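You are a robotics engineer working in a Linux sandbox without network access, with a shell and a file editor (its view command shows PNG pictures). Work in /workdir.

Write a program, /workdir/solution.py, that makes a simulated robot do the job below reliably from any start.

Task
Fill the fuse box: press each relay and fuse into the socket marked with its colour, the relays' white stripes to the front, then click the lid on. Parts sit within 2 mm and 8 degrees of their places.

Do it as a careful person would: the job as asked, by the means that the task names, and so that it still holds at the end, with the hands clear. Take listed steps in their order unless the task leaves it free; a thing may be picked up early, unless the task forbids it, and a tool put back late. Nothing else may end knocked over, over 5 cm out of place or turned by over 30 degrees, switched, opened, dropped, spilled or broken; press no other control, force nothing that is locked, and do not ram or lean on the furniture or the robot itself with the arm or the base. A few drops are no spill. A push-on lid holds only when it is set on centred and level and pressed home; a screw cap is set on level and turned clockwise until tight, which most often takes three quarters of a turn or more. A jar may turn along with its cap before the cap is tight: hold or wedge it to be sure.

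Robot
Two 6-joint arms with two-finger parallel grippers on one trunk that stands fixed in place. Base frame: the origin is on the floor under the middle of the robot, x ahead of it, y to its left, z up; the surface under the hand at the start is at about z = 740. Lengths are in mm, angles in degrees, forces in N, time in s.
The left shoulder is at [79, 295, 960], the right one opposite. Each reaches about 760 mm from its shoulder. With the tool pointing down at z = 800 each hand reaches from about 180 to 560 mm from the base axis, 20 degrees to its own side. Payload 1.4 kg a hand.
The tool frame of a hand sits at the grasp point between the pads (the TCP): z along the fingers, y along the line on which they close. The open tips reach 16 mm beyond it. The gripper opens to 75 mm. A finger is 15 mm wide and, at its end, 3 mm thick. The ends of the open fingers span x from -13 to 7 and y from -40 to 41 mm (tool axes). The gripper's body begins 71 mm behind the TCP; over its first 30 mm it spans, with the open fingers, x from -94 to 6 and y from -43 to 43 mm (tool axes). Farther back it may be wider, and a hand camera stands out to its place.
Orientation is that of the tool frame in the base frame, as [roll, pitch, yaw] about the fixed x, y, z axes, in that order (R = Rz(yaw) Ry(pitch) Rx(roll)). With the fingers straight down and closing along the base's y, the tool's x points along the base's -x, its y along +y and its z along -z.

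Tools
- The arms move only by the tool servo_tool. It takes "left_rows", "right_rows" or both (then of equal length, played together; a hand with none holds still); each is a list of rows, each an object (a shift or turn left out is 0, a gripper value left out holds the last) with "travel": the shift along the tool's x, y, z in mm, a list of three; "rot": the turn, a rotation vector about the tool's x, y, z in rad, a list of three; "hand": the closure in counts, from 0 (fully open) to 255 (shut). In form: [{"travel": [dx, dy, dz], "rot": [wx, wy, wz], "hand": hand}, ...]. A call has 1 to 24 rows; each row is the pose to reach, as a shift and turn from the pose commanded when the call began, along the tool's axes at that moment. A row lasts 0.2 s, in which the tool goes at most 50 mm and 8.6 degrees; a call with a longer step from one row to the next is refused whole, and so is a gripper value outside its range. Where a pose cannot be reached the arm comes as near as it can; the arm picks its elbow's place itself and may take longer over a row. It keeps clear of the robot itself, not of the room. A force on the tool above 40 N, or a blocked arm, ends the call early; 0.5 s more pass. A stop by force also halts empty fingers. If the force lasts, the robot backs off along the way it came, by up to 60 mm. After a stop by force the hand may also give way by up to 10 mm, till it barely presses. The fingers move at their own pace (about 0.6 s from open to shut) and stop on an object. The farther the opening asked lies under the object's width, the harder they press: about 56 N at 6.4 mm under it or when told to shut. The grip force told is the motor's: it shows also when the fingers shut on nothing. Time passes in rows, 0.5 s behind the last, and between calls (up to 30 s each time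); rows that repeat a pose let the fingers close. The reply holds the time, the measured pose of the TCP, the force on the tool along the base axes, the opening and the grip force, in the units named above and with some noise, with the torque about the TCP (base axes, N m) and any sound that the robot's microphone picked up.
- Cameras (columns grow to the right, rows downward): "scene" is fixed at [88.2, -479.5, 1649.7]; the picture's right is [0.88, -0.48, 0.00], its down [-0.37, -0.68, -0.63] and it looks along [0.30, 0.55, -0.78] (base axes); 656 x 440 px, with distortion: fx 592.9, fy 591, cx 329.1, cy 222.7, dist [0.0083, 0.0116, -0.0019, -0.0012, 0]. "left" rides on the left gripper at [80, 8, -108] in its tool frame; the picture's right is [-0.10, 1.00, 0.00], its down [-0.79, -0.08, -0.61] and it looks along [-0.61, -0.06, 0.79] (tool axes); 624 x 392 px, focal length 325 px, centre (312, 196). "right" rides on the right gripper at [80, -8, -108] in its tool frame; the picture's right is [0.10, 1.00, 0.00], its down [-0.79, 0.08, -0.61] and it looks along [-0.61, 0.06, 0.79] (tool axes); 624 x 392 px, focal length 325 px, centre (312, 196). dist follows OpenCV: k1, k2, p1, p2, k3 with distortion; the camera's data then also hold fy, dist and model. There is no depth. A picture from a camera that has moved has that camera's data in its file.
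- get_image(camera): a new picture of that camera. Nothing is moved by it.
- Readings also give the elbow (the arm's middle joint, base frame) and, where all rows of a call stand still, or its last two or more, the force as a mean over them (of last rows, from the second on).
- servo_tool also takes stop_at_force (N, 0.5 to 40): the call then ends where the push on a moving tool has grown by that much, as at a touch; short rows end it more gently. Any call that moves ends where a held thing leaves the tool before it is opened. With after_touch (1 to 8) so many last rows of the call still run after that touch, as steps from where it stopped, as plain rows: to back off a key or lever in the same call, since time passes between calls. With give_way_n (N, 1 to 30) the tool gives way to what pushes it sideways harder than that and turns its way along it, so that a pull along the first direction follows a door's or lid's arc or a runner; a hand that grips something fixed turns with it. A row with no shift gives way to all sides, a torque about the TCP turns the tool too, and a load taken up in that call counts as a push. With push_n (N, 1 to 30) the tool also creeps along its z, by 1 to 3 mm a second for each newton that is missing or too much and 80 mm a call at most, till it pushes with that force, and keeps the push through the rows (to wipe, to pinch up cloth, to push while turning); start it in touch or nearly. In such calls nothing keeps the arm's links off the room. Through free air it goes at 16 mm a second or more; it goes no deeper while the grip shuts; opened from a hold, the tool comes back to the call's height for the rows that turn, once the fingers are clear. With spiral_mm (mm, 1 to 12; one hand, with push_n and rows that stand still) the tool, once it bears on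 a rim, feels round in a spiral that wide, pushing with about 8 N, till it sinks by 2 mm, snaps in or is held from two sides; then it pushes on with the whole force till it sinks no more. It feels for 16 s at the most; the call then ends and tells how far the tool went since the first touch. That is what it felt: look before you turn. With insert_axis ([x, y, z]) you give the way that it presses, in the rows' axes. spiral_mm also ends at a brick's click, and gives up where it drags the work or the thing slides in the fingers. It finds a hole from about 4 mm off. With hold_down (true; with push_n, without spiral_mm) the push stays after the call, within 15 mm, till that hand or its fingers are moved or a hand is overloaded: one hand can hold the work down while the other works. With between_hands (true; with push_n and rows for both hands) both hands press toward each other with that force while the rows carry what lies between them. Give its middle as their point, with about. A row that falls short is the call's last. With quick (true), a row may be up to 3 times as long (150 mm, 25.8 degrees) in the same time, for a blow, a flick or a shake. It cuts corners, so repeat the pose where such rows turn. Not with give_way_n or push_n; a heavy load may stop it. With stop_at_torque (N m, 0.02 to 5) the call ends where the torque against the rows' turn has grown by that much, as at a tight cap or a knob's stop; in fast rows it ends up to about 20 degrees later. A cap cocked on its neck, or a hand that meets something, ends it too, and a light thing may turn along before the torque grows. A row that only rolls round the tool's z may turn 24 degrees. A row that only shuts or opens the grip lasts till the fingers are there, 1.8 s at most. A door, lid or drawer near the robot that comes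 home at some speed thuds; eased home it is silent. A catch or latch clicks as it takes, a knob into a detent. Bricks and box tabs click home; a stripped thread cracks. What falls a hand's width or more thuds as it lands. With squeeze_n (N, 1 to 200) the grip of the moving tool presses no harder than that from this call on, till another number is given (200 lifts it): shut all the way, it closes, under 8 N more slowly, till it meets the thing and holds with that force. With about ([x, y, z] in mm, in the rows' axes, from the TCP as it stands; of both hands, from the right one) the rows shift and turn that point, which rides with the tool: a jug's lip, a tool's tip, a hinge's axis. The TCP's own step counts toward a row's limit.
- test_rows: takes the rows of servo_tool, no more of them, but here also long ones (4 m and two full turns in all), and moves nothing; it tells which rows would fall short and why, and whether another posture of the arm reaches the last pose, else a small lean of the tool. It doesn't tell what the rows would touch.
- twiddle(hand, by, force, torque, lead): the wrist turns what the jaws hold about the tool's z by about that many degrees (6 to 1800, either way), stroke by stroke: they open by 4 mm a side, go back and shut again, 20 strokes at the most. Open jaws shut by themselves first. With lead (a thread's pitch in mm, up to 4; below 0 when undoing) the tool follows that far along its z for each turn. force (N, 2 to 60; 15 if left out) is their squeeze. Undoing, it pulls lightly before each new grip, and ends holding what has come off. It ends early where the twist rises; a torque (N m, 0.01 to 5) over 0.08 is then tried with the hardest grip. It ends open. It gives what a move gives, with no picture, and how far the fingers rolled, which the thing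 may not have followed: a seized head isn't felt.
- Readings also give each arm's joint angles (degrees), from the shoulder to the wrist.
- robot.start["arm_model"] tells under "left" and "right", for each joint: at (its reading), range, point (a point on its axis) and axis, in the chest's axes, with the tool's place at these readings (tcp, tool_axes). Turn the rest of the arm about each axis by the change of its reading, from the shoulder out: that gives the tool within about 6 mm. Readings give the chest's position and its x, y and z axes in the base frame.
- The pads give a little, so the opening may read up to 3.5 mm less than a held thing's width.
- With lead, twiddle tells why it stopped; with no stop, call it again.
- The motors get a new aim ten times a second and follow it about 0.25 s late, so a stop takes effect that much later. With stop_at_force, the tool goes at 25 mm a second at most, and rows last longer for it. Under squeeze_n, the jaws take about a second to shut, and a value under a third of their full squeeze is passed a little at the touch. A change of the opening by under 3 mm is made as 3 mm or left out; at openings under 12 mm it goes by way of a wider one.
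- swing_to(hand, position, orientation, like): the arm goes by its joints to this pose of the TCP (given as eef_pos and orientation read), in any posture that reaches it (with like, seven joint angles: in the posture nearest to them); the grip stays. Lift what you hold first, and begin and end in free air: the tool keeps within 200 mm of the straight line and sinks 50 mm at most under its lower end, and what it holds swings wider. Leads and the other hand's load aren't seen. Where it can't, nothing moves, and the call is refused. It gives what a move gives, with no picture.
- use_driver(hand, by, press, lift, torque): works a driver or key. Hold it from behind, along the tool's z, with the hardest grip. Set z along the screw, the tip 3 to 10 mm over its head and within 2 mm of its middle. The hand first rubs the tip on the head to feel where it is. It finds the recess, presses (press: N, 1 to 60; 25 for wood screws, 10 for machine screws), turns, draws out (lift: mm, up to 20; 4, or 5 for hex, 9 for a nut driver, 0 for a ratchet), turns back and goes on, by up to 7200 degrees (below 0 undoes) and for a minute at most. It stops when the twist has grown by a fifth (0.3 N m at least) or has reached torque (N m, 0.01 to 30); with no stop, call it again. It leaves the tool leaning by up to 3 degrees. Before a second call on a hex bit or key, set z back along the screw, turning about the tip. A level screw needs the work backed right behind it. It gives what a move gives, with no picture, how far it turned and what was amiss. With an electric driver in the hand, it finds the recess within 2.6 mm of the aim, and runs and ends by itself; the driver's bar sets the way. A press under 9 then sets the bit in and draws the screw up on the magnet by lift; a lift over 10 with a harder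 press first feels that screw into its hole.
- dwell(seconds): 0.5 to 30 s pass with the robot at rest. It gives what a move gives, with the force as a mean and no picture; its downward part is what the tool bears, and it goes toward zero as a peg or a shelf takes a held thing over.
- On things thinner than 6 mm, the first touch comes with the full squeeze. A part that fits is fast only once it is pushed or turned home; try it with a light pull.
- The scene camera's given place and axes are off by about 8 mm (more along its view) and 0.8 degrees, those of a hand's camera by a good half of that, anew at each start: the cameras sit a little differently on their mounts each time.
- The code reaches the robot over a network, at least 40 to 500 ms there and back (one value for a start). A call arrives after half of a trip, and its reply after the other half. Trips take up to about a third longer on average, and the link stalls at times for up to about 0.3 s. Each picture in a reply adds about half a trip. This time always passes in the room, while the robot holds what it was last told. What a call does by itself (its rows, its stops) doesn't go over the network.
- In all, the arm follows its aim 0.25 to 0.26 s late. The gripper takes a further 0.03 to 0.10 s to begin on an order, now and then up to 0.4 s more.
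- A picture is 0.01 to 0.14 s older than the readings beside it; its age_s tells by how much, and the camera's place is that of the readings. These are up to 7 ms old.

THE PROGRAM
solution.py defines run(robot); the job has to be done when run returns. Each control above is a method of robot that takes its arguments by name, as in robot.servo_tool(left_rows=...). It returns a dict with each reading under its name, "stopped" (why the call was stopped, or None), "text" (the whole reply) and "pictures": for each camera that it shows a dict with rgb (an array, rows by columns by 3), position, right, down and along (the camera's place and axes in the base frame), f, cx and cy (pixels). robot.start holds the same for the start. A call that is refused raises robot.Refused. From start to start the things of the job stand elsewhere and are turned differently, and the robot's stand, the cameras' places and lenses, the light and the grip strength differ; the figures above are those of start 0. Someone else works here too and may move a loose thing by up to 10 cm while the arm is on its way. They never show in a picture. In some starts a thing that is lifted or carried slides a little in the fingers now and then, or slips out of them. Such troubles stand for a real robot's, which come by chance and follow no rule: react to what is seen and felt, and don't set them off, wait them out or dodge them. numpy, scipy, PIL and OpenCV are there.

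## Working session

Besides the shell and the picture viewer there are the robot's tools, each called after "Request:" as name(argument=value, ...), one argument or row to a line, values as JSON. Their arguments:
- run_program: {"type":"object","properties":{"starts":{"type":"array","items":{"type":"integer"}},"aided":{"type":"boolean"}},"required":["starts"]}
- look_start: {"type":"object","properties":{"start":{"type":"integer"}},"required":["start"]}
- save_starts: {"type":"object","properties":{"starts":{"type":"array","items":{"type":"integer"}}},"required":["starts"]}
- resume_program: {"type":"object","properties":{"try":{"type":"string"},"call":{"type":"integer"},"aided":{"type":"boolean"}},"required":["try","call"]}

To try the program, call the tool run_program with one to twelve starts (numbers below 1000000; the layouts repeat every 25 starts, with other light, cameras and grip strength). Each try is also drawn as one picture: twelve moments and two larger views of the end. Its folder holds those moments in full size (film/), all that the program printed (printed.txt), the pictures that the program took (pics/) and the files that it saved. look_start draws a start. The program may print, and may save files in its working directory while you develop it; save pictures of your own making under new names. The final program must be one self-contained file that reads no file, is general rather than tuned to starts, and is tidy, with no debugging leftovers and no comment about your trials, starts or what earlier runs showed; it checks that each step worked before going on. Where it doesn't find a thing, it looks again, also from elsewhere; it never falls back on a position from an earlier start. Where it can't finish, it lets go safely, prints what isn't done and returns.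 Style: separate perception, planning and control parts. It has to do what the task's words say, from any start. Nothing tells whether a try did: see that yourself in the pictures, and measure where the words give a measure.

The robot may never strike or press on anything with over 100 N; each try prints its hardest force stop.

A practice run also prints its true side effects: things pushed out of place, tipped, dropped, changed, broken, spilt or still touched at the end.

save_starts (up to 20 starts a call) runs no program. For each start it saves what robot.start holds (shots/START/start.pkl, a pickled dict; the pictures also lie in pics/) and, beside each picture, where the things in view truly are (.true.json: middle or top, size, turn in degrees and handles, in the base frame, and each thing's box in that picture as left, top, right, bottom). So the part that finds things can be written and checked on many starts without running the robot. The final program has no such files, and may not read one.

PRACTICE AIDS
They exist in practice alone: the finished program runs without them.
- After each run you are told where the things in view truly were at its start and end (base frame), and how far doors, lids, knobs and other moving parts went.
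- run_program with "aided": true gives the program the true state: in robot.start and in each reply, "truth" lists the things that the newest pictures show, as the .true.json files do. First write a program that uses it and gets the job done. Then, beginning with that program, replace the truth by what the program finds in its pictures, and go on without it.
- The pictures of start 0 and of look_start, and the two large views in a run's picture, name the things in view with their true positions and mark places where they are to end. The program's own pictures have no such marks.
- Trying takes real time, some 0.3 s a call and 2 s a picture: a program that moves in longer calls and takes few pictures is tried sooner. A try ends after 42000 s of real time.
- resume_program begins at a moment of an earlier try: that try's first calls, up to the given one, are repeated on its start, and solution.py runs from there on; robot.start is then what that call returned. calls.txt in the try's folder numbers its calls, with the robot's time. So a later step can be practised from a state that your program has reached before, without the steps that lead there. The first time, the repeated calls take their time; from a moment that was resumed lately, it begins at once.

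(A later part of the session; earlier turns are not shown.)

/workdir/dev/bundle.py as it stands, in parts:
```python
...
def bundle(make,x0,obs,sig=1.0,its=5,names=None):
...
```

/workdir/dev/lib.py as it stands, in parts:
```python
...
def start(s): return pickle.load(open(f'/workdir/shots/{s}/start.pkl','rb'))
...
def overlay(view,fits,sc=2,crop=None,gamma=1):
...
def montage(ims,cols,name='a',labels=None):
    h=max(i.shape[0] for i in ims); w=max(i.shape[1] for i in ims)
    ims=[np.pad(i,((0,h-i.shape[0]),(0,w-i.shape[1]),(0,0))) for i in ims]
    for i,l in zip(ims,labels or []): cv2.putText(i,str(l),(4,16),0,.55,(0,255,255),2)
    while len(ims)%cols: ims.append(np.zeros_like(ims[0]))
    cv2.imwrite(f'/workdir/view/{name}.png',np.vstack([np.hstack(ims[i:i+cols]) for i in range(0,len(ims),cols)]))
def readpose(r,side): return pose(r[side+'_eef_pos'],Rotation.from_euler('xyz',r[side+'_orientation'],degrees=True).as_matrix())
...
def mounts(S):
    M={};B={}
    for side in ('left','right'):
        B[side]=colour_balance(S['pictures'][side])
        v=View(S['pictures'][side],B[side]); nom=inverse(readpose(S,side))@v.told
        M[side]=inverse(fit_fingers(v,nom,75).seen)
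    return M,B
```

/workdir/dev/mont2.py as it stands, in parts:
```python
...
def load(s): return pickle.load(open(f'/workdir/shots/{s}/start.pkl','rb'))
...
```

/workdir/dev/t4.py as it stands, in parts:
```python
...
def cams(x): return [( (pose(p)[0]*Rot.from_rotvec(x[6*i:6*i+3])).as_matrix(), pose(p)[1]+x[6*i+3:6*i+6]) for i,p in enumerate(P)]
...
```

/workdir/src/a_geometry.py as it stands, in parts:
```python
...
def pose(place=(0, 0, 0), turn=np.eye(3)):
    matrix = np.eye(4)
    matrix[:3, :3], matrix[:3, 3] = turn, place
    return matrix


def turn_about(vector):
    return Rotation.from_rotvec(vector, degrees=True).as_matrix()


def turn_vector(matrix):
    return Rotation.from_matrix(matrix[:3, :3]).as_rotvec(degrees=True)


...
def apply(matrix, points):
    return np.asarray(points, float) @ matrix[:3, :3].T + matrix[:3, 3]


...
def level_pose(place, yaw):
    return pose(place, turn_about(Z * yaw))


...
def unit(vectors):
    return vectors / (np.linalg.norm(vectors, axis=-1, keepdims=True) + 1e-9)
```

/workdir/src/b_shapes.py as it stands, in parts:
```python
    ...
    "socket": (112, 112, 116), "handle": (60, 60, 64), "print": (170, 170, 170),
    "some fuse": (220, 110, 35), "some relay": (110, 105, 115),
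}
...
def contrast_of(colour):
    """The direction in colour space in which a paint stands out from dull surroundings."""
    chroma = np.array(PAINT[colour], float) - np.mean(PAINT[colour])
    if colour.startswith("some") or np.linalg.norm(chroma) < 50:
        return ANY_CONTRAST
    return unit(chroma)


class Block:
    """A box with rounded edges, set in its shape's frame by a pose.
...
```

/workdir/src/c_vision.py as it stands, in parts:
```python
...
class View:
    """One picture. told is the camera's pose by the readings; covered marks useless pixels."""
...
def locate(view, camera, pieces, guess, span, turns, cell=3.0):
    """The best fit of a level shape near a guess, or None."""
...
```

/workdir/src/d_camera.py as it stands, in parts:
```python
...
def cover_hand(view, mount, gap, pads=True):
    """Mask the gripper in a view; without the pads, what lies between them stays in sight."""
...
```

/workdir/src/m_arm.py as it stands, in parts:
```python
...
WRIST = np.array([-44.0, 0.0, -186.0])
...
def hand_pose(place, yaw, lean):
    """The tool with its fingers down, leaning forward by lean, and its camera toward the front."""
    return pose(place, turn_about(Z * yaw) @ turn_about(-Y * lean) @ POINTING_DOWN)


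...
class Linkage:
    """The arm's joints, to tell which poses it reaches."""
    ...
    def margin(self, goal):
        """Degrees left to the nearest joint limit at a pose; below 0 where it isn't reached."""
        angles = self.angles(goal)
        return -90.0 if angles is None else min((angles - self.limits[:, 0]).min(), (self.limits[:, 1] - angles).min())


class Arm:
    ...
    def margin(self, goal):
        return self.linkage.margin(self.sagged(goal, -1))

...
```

View /workdir/view/a.png

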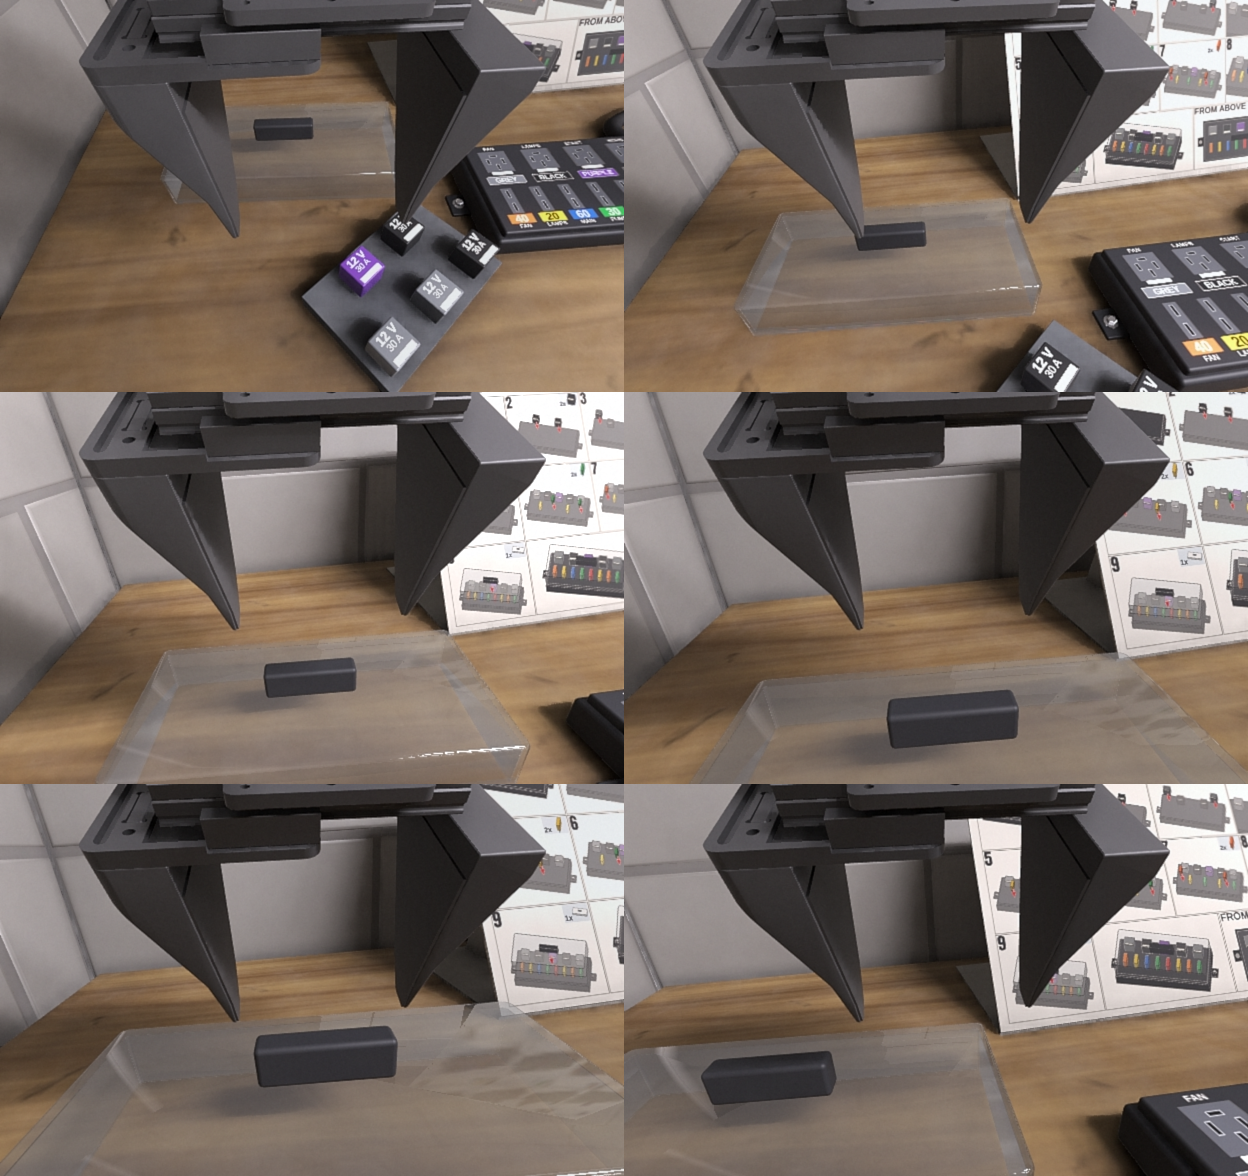

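View /workdir/view/b.png

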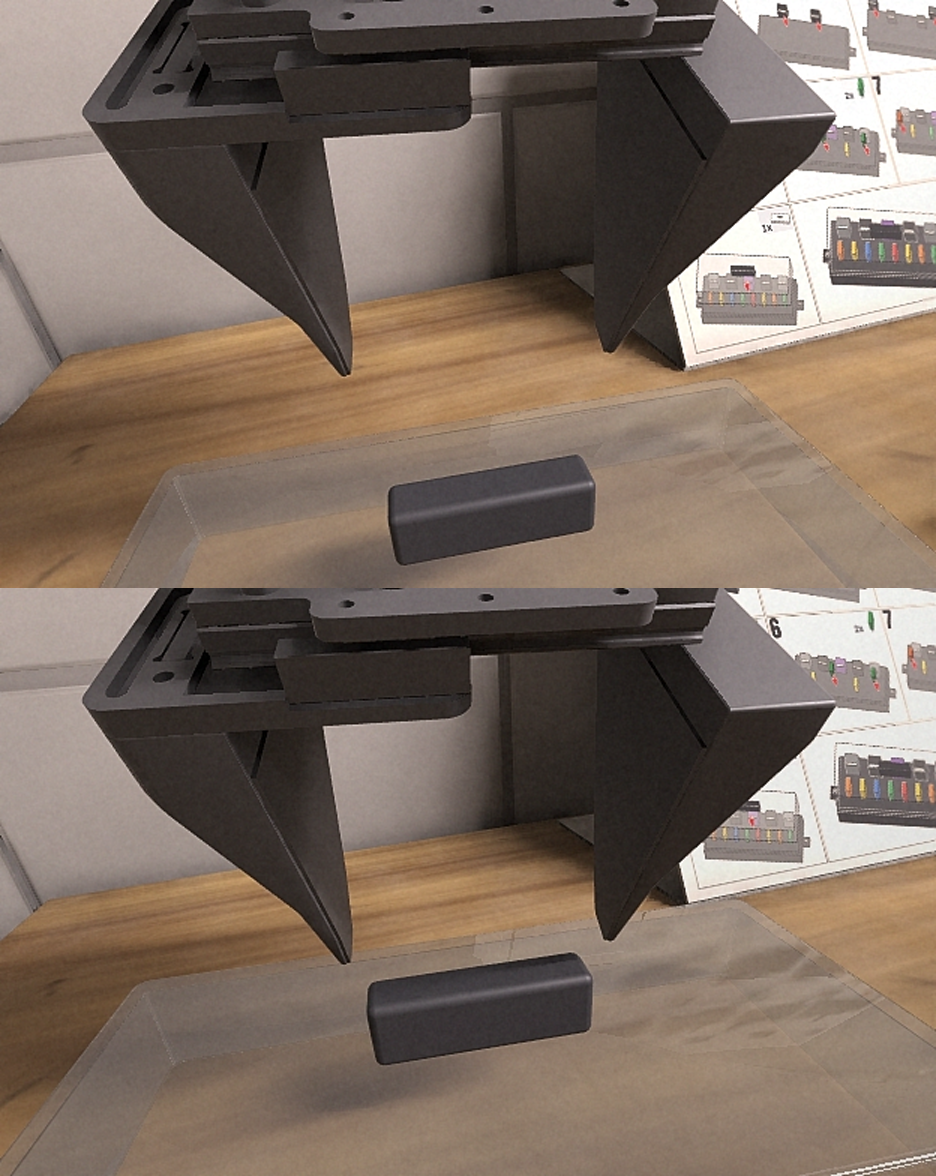

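```bash
cd /workdir; cat dev/bundle.py; python - <<'E'
s=open('src/b_shapes.py').read()
s=s.replace('''"some fuse": (220, 110, 35), "some relay": (110, 105, 115),''','''"some fuse": (220, 110, 35), "some relay": (110, 105, 115), "clear": (146, 128, 104),''')
s=s.replace('''    if colour.startswith("some") or''','''    if colour == "clear":
        return unit(np.array([-1.0, 0.0, 1.0]))
    if colour.startswith("some") or''')
s+='''
LID_HEIGHT = 50.0
HANDLE = np.array([14.0, 60.0, 16.0])


def lid_pieces():
    """The lid's origin is the middle of its clear top, under the handle."""
    return [Block((0, 0, -LID_HEIGHT / 2), (126, 266, LID_HEIGHT), "clear", radius=2.0, weight=0.5),
            Block((0, 0, HANDLE[2] / 2), HANDLE, "handle", radius=2.0)]

'''
open('src/b_shapes.py','w').write(s)
E
cat > dev/t17.py <<'E'
exec(open('/workdir/dev/lib.py').read())
ims=[]
for s in (1,2):
    L=pickle.load(open(f'runs/013_start{s}/log.pkl','rb'))
    S=start(s); M,B=mounts(S); m=M['left']
    for e in L:
        if e['name']!='get_image': continue
        v=View(e['r']['pictures']['left'],B['left']); cover_hand(v,m,75)
        rd=readpose(e['last'],'left'); w=apply(rd,WRIST); t=turn_about(Y*3.0); cam=pose(w-t@w,t)@rd@m
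        t0=time.time(); f=locate(v,cam,lid_pieces(),level_pose((600,330,790),0),150,np.arange(-42,43,7))
        W=cam@f.seen; print(s,W[:3,3],turn_vector(W),'%.2f'%f.support,f.count,'%.1fs'%(time.time()-t0),np.sqrt(np.diag(np.linalg.inv(f.information))))
        ims.append(overlay(v,[f],1)[::-1,::-1].copy())
montage(ims[:6]+ims[7:9]+ims[10:12],2)
E
python dev/t17.py
```

```text
# generic shape refinement: make(params)->pieces ; obs=[(view,seen,freedom,key)]
def bundle(make,x0,obs,sig=1.0,its=5,names=None):
    x=np.array(x0,float); seens=[o[1] for o in obs]
    for it in range(its):
        H=np.eye(len(x))/np.array(sig)**2; g=-(x-x0)/np.array(sig)**2; fits=[]
        for k,(v,_,fr,key) in enumerate(obs):
            P=make(x,key); f=Fit(v,P,seens[k],fr,reaches=(3,2,2)); seens[k]=f.seen; fits.append(f)
            if not f.count: continue
            E=f.edges; t,n,c=E.search(v,f.seen,2)
            pc=apply(f.seen,E.points); err=((t-v.pixels(pc))*n).sum(1)
            sc=n*v.focal/pc[:,2:]; push=np.c_[sc,-(sc*pc[:,:2]).sum(1)/pc[:,2]]@f.seen[:3,:3]
            Jp=np.c_[push,np.cross(E.points,push)*np.pi/180]
            Js=np.zeros((len(err),len(x)))
            for j in range(len(x)):
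                xx=x.copy(); xx[j]+=.01; Q=make(xx,key)
                for o in set(E.owner):
                    m=E.owner==o; loc=apply(inverse(P[o].pose),E.points[m])/np.maximum(P[o].half,1e-6)
                    moved=apply(Q[o].pose,loc*Q[o].half*(P[o].half>0))-apply(P[o].pose,loc*P[o].half)
                    Js[m,j]=(moved*push[m]).sum(1)/.01
            w=c*E.weight/(1+(err/.7)**2)**2
            A=Jp.T@(Jp*w[:,None])+np.diag(1/np.array(fr,float)**2); Bm=Jp.T@(Js*w[:,None]); C=Js.T@(Js*w[:,None])
            H+=C-Bm.T@np.linalg.solve(A,Bm); g+=Js.T@(err*w)-Bm.T@np.linalg.solve(A,Jp.T@(err*w))
        x+=np.linalg.solve(H,g)
        print(it,np.mean([f.support for f in fits]).round(3),x)
    print('sd',np.sqrt(np.diag(np.linalg.inv(H))))
    return x,fits
1 [590.82 344.45 779.27] [-1.14  8.53 -4.28] 0.81 112 0.4s [1.49 0.67 1.15 1.17 0.67 1.31]
1 [597.24 347.21 775.79] [-0.47  5.2  -4.67] 0.78 181 0.4s [0.53 0.65 0.75 0.55 0.64 0.44]
1 [594.35 353.79 779.69] [-0.66  2.5  -4.76] 0.77 173 0.4s [0.33 0.62 0.26 0.38 0.27 0.34]
1 [570.89 360.09 813.23] [ 2.43 10.62 -2.13] 0.50 116 0.5s [0.65 0.32 0.48 1.43 0.51 1.93]
1 [609.44 367.31 772.53] [-2.43  0.04 -7.81] 0.67 162 0.5s [1.11 1.99 0.9  0.49 0.3  0.69]
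1 [596.02 352.89 783.09] [-0.75  3.27 -5.06] 0.82 159 0.4s [0.31 0.18 0.27 0.26 0.27 0.26]
1 [609.13 358.74 772.37] [-0.14  1.11 -4.44] 0.50 147 0.4s [0.53 0.4  0.47 0.22 0.35 0.24]
2 [604.61 419.93 781.21] [-0.05 -0.53 -2.38] 0.81 82 0.4s [1.6  0.46 1.91 1.13 3.16 0.79]
2 [607.97 410.99 781.68] [ 0.09  1.97 -2.28] 0.79 184 0.4s [0.44 0.39 0.5  0.38 0.54 0.31]
2 [607.98 406.4  784.34] [ 0.08  0.09 -1.52] 0.65 146 0.4s [0.43 0.39 0.47 0.26 0.34 0.3 ]
2 [586.01 405.7  816.46] [-1.18  9.37 -3.48] 0.66 150 0.6s [0.48 0.18 0.4  0.63 0.21 0.89]
2 [583.31 406.32 812.11] [-1.02  8.46 -3.21] 0.66 146 0.6s [0.39 0.16 0.25 0.59 0.23 1.  ]
2 [601.03 404.12 785.7 ] [-2.25  1.36 -3.68] 0.79 162 0.5s [0.26 0.19 0.26 0.28 0.27 0.24]
2 [609.9  406.3  785.19] [-0.37  0.42 -1.13] 0.56 154 0.5s [0.38 0.29 0.24 0.16 0.24 0.29]
```

View /workdir/view/a.png

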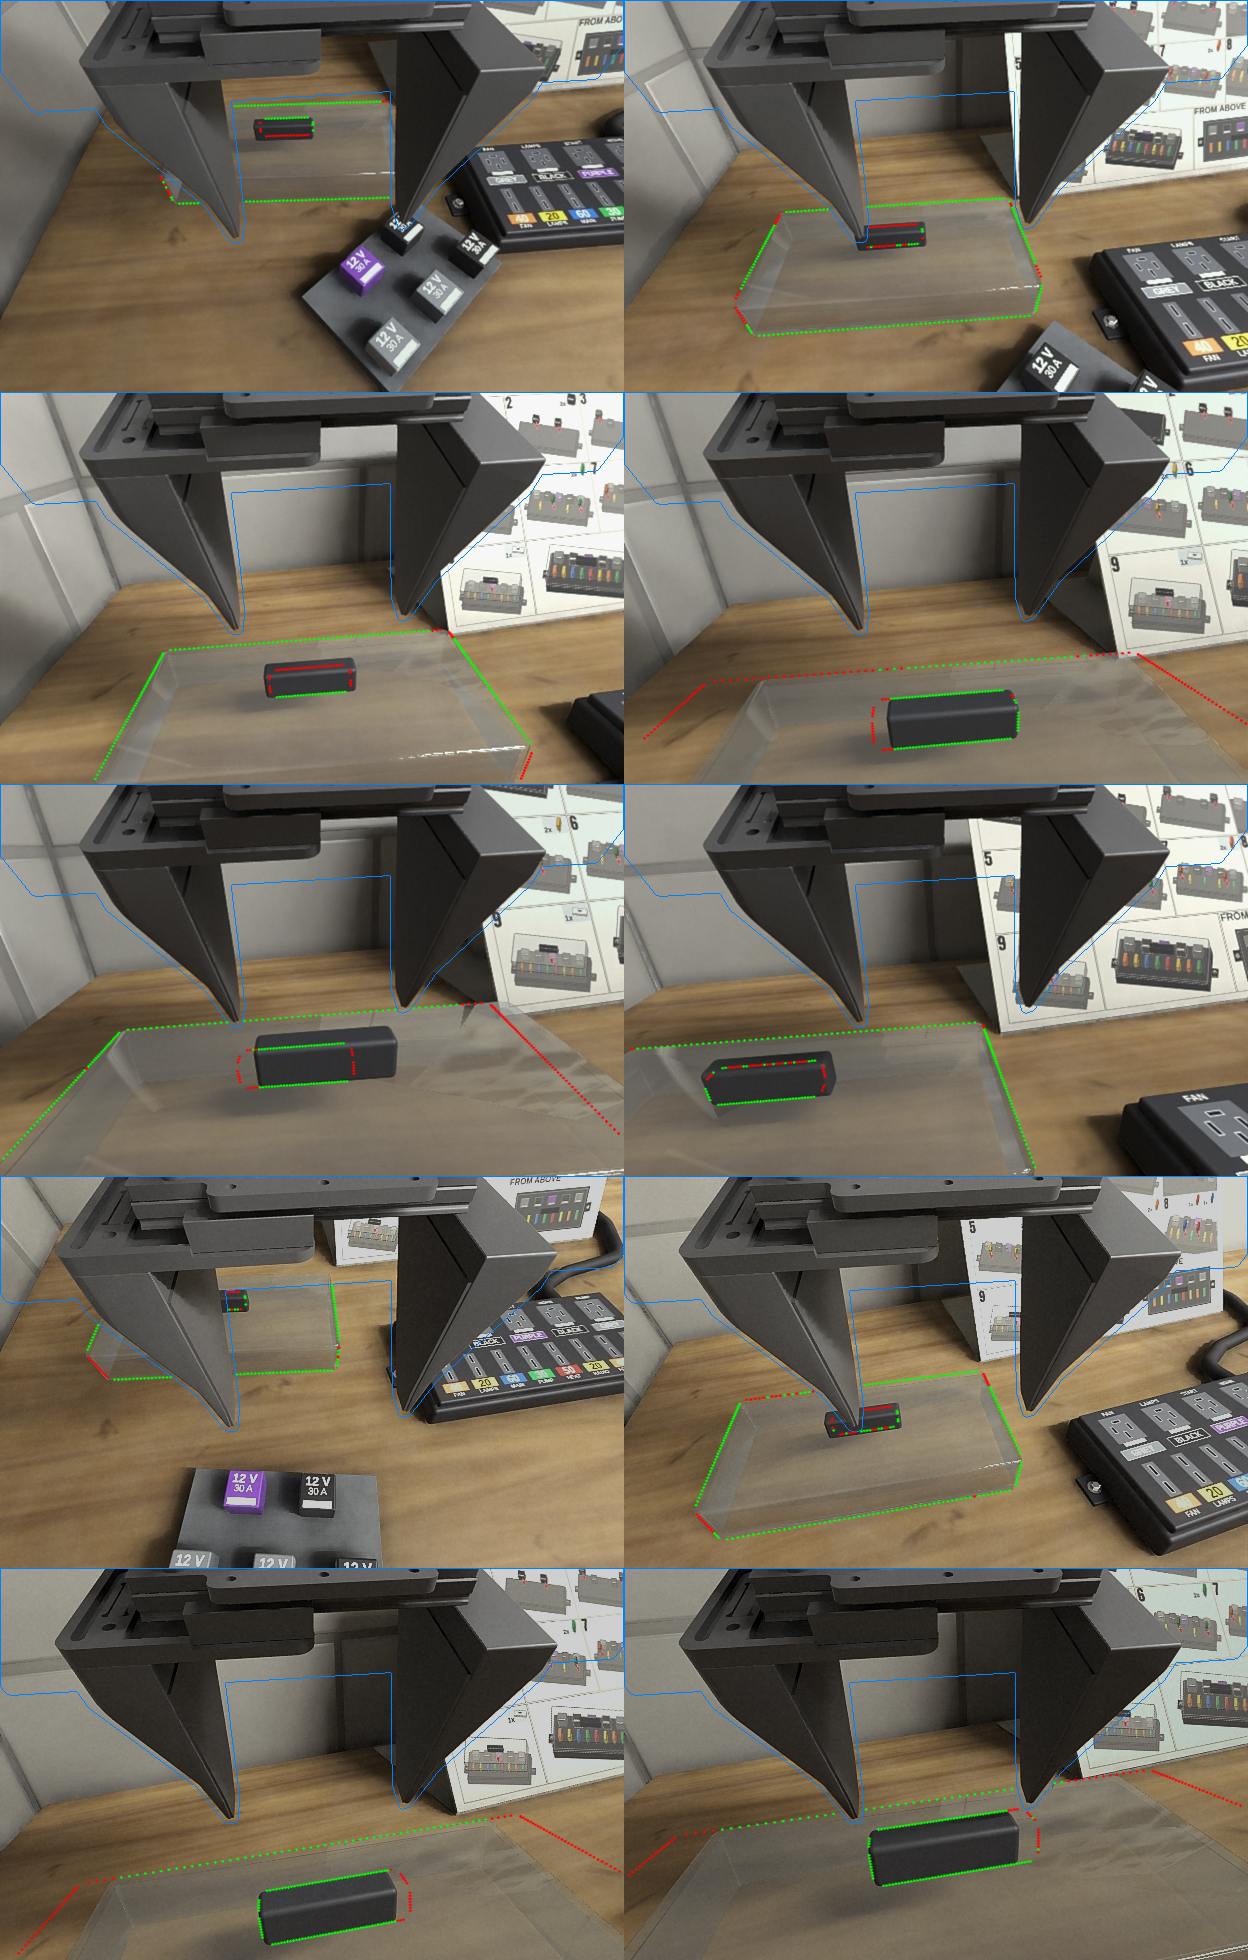

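```bash
cd /workdir; cat > dev/t18.py <<'E'
exec(open('/workdir/dev/lib.py').read()); exec(open('/workdir/dev/bundle.py').read())
def make(x,key):
    w,l,h,hx,hy,hz=x
    return [Block((0,0,-h/2),(w,l,h),'clear',radius=2.,weight=.5),Block((0,0,hz/2),(hx,hy,hz),'handle',radius=2.)]
x0=np.array([126,266,44,16,64,22.]); obs=[]; cams=[]
for s,c,yaw in ((1,(609,353),-3),(2,(620,404),-7)):
    L=pickle.load(open(f'runs/013_start{s}/log.pkl','rb'))
    S=start(s); M,B=mounts(S); m=M['left']
    for e in L:
        if e['name']!='get_image': continue
        v=View(e['r']['pictures']['left'],B['left']); cover_hand(v,m,75)
        rd=readpose(e['last'],'left'); w=apply(rd,WRIST); t=turn_about(Y*3.0); cam=pose(w-t@w,t)@rd@m
        f=locate(v,cam,make(x0,0),level_pose((*c,784),yaw),30,[0])
        W=cam@f.seen; print(s,W[:3,3],turn_vector(W),'%.2f'%f.support,f.count)
        if f.support>.7: obs.append((v,f.seen,(9,9,9,4,4,4),0)); cams.append(cam)
x,fits=bundle(make,x0,obs,sig=[3,.01,5,3,3,4],its=8)
for f,cam in zip(fits,cams): W=cam@f.seen; print(W[:3,3],turn_vector(W),'%.2f'%f.support,f.count)
montage([overlay(o[0],[f],1)[::-1,::-1].copy() for o,f in zip(obs,fits)][1:9],2)
E
python dev/t18.py
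```

```text
1 [591.51 346.67 772.48] [-1.21  3.09 -4.11] 0.97 139
1 [593.36 347.6  776.17] [-0.57  2.75 -4.66] 0.90 213
1 [595.17 354.84 779.5 ] [-1.31  2.75 -4.89] 0.84 198
1 [597.63 354.09 781.54] [-1.08  2.57 -5.68] 0.83 202
1 [598.63 351.59 781.86] [ 0.17  2.93 -4.19] 0.82 204
1 [598.75 352.09 781.08] [-0.8   3.11 -4.99] 0.80 164
1 [598.48 355.33 779.6 ] [-0.81  2.66 -5.01] 0.76 224
2 [602.99 419.14 778.87] [ 0.96  1.13 -2.21] 0.80 78
2 [604.   412.92 783.45] [-1.51  1.07 -3.13] 0.93 224
2 [608.   409.76 785.07] [-1.52  0.73 -3.32] 0.91 213
2 [611.62 404.72 784.7 ] [-2.59  0.2  -4.53] 0.71 169
2 [610.5  404.03 786.52] [-1.46  0.93 -3.43] 0.95 233
2 [607.07 401.54 780.54] [-2.01  0.39 -3.35] 0.93 200
2 [608.97 408.81 786.19] [-0.95  1.02 -3.03] 0.88 247
0 0.858 [125.46 266.    44.84  15.7   64.37  21.69]
1 0.913 [125.28 266.    45.05  15.6   64.54  21.66]
2 0.911 [125.21 266.    45.19  15.57  65.32  21.66]
3 0.922 [125.26 266.    45.18  15.51  65.73  21.7 ]
4 0.928 [125.23 266.    45.21  15.49  65.91  21.7 ]
5 0.928 [125.23 266.    45.19  15.46  65.99  21.72]
6 0.929 [125.24 266.    45.17  15.45  66.03  21.72]
7 0.927 [125.25 266.    45.16  15.46  66.06  21.72]
sd [0.49 0.01 0.44 0.2  0.13 0.14]
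[591.89 347.73 772.46] [-1.19  3.11 -4.06] 0.95 140
[593.57 347.88 776.34] [-0.79  2.79 -4.79] 0.93 219
[595.01 353.9  779.63] [-0.75  2.6  -4.8 ] 0.89 209
[597.15 353.19 781.96] [-0.72  2.55 -5.2 ] 0.95 233
[598.38 352.64 782.06] [-0.21  2.78 -4.6 ] 0.92 233
[599.29 351.72 780.54] [-0.62  2.72 -4.85] 0.93 194
[598.89 354.47 779.45] [-0.48  2.81 -4.74] 0.81 256
[602.42 419.74 779.38] [-0.1   2.28 -2.57] 0.97 92
[604.33 412.46 783.14] [-1.2   0.84 -2.98] 0.93 222
[608.04 409.87 785.19] [-1.59  0.69 -3.35] 0.92 218
[609.8  403.82 786.83] [-1.87  0.72 -3.8 ] 1.00 239
[610.28 403.36 786.68] [-1.21  0.86 -3.15] 0.96 237
[604.01 402.84 783.38] [-2.01  0.8  -3.43] 0.94 206
[609.27 409.63 786.17] [-1.25  0.92 -3.13] 0.89 250
```

```bash
cd /workdir; python - <<'E'
s=open('src/b_shapes.py').read()
s=s.replace("LID_HEIGHT = 50.0","LID_HEIGHT = 45.0").replace("[14.0, 60.0, 16.0]","[15.5, 66.0, 21.7]").replace("(126, 266, LID_HEIGHT)","(125.3, 266, LID_HEIGHT)")
open('src/b_shapes.py','w').write(s)
exec(open('/workdir/dev/lib.py').read())
S=start(0); K=Linkage(S,'left'); print(K.limits.T, K.rest)
def sg(T):
    w=apply(T,WRIST); o=w-K.points[0]; h=turn_about(Z*np.degrees(np.arctan2(o[1],o[0]))); t=turn_about(h@(-Y*3.3)); return pose(w-t@w,t)@T
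for name,p in [('box-52',(525,-52,822)),('box-52hi',(525,-52,880)),('box0',(525,0,822)),('box50',(525,50,822)),('box142',(525,142,822)),('lid',(630,429,802)),('lidhi',(630,429,880)),('lid',(620,220,802)),('lid',(700,400,802))]:
    print(name,p)
    for yaw in (0,-90,90):
        print('   yaw',yaw,' '.join('%d:%.0f'%(l,K.margin(sg(hand_pose(p,yaw,l)))) for l in (-35,-25,-15,0,15,25,30,35,40,45)))
E
```

```text
[[-148.  -88.    2.  -88.    2. -118.]
 [ 173.  118.  175.   88.  178.  118.]] [13.02  9.02 97.47 73.07 90.24 12.81]
box-52 (525, -52, 822)
   yaw 0 -35:-90 -25:-90 -15:-90 0:-90 15:-90 25:-90 30:37 35:50 40:60 45:59
   yaw -90 -35:-90 -25:-90 -15:-90 0:-90 15:-90 25:-90 30:-90 35:31 40:43 45:50
   yaw 90 -35:-2 -25:-2 -15:-3 0:-90 15:-90 25:-90 30:-90 35:-90 40:-90 45:-90
box-52hi (525, -52, 880)
   yaw 0 -35:-90 -25:-90 -15:-90 0:-90 15:-90 25:-90 30:-90 35:39 40:51 45:59
   yaw -90 -35:-90 -25:-90 -15:-90 0:-90 15:-90 25:-90 30:-90 35:-90 40:30 45:42
   yaw 90 -35:-2 -25:-2 -15:-90 0:-90 15:-90 25:-90 30:-90 35:-90 40:-90 45:-90
box0 (525, 0, 822)
   yaw 0 -35:-90 -25:-90 -15:-90 0:-90 15:-90 25:44 30:53 35:63 40:65 45:62
   yaw -90 -35:-90 -25:-90 -15:-90 0:-90 15:-90 25:27 30:35 35:42 40:48 45:48
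   yaw 90 -35:4 -25:4 -15:2 0:-90 15:-90 25:-90 30:-90 35:-90 40:-90 45:-90
box50 (525, 50, 822)
   yaw 0 -35:-90 -25:-90 -15:-90 0:-90 15:31 25:52 30:61 35:70 40:68 45:65
   yaw -90 -35:-90 -25:-90 -15:-90 0:-90 15:21 25:34 30:39 35:43 40:48 45:46
   yaw 90 -35:11 -25:10 -15:8 0:4 15:-90 25:-90 30:-90 35:-90 40:-90 45:-90
box142 (525, 142, 822)
   yaw 0 -35:-90 -25:-90 -15:-90 0:-90 15:43 25:62 30:70 35:76 40:70 45:65
   yaw -90 -35:-90 -25:-90 -15:-90 0:20 15:31 25:36 30:39 35:41 40:41 45:40
   yaw 90 -35:24 -25:22 -15:19 0:14 15:9 25:4 30:-1 35:-90 40:-90 45:-90
lid (630, 429, 802)
   yaw 0 -35:-90 -25:-90 -15:-90 0:-90 15:-90 25:33 30:51 35:60 40:64 45:67
   yaw -90 -35:-90 -25:-90 -15:-90 0:-90 15:-90 25:-90 30:-90 35:-90 40:-90 45:-90
   yaw 90 -35:-90 -25:-90 -15:-90 0:-90 15:-90 25:-90 30:-90 35:-90 40:-90 45:-90
lidhi (630, 429, 880)
   yaw 0 -35:-90 -25:-90 -15:-90 0:-90 15:-90 25:-90 30:37 35:53 40:64 45:73
   yaw -90 -35:-90 -25:-90 -15:-90 0:-90 15:-90 25:-90 30:-90 35:-90 40:-90 45:-90
   yaw 90 -35:-90 -25:-90 -15:-90 0:-90 15:-90 25:-90 30:-90 35:-90 40:-90 45:-90
lid (620, 220, 802)
   yaw 0 -35:-90 -25:-90 -15:-90 0:-90 15:-90 25:50 30:61 35:65 40:68 45:71
   yaw -90 -35:-90 -25:-90 -15:-90 0:-90 15:-90 25:-90 30:-90 35:-90 40:-90 45:-90
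   yaw 90 -35:-90 -25:-90 -15:-90 0:-90 15:-90 25:-90 30:-90 35:-90 40:-90 45:-90
lid (700, 400, 802)
   yaw 0 -35:-90 -25:-90 -15:-90 0:-90 15:-90 25:-90 30:-90 35:-90 40:31 45:48
   yaw -90 -35:-90 -25:-90 -15:-90 0:-90 15:-90 25:-90 30:-90 35:-90 40:-90 45:-90
   yaw 90 -35:-90 -25:-90 -15:-90 0:-90 15:-90 25:-90 30:-90 35:-90 40:-90 45:-90
```

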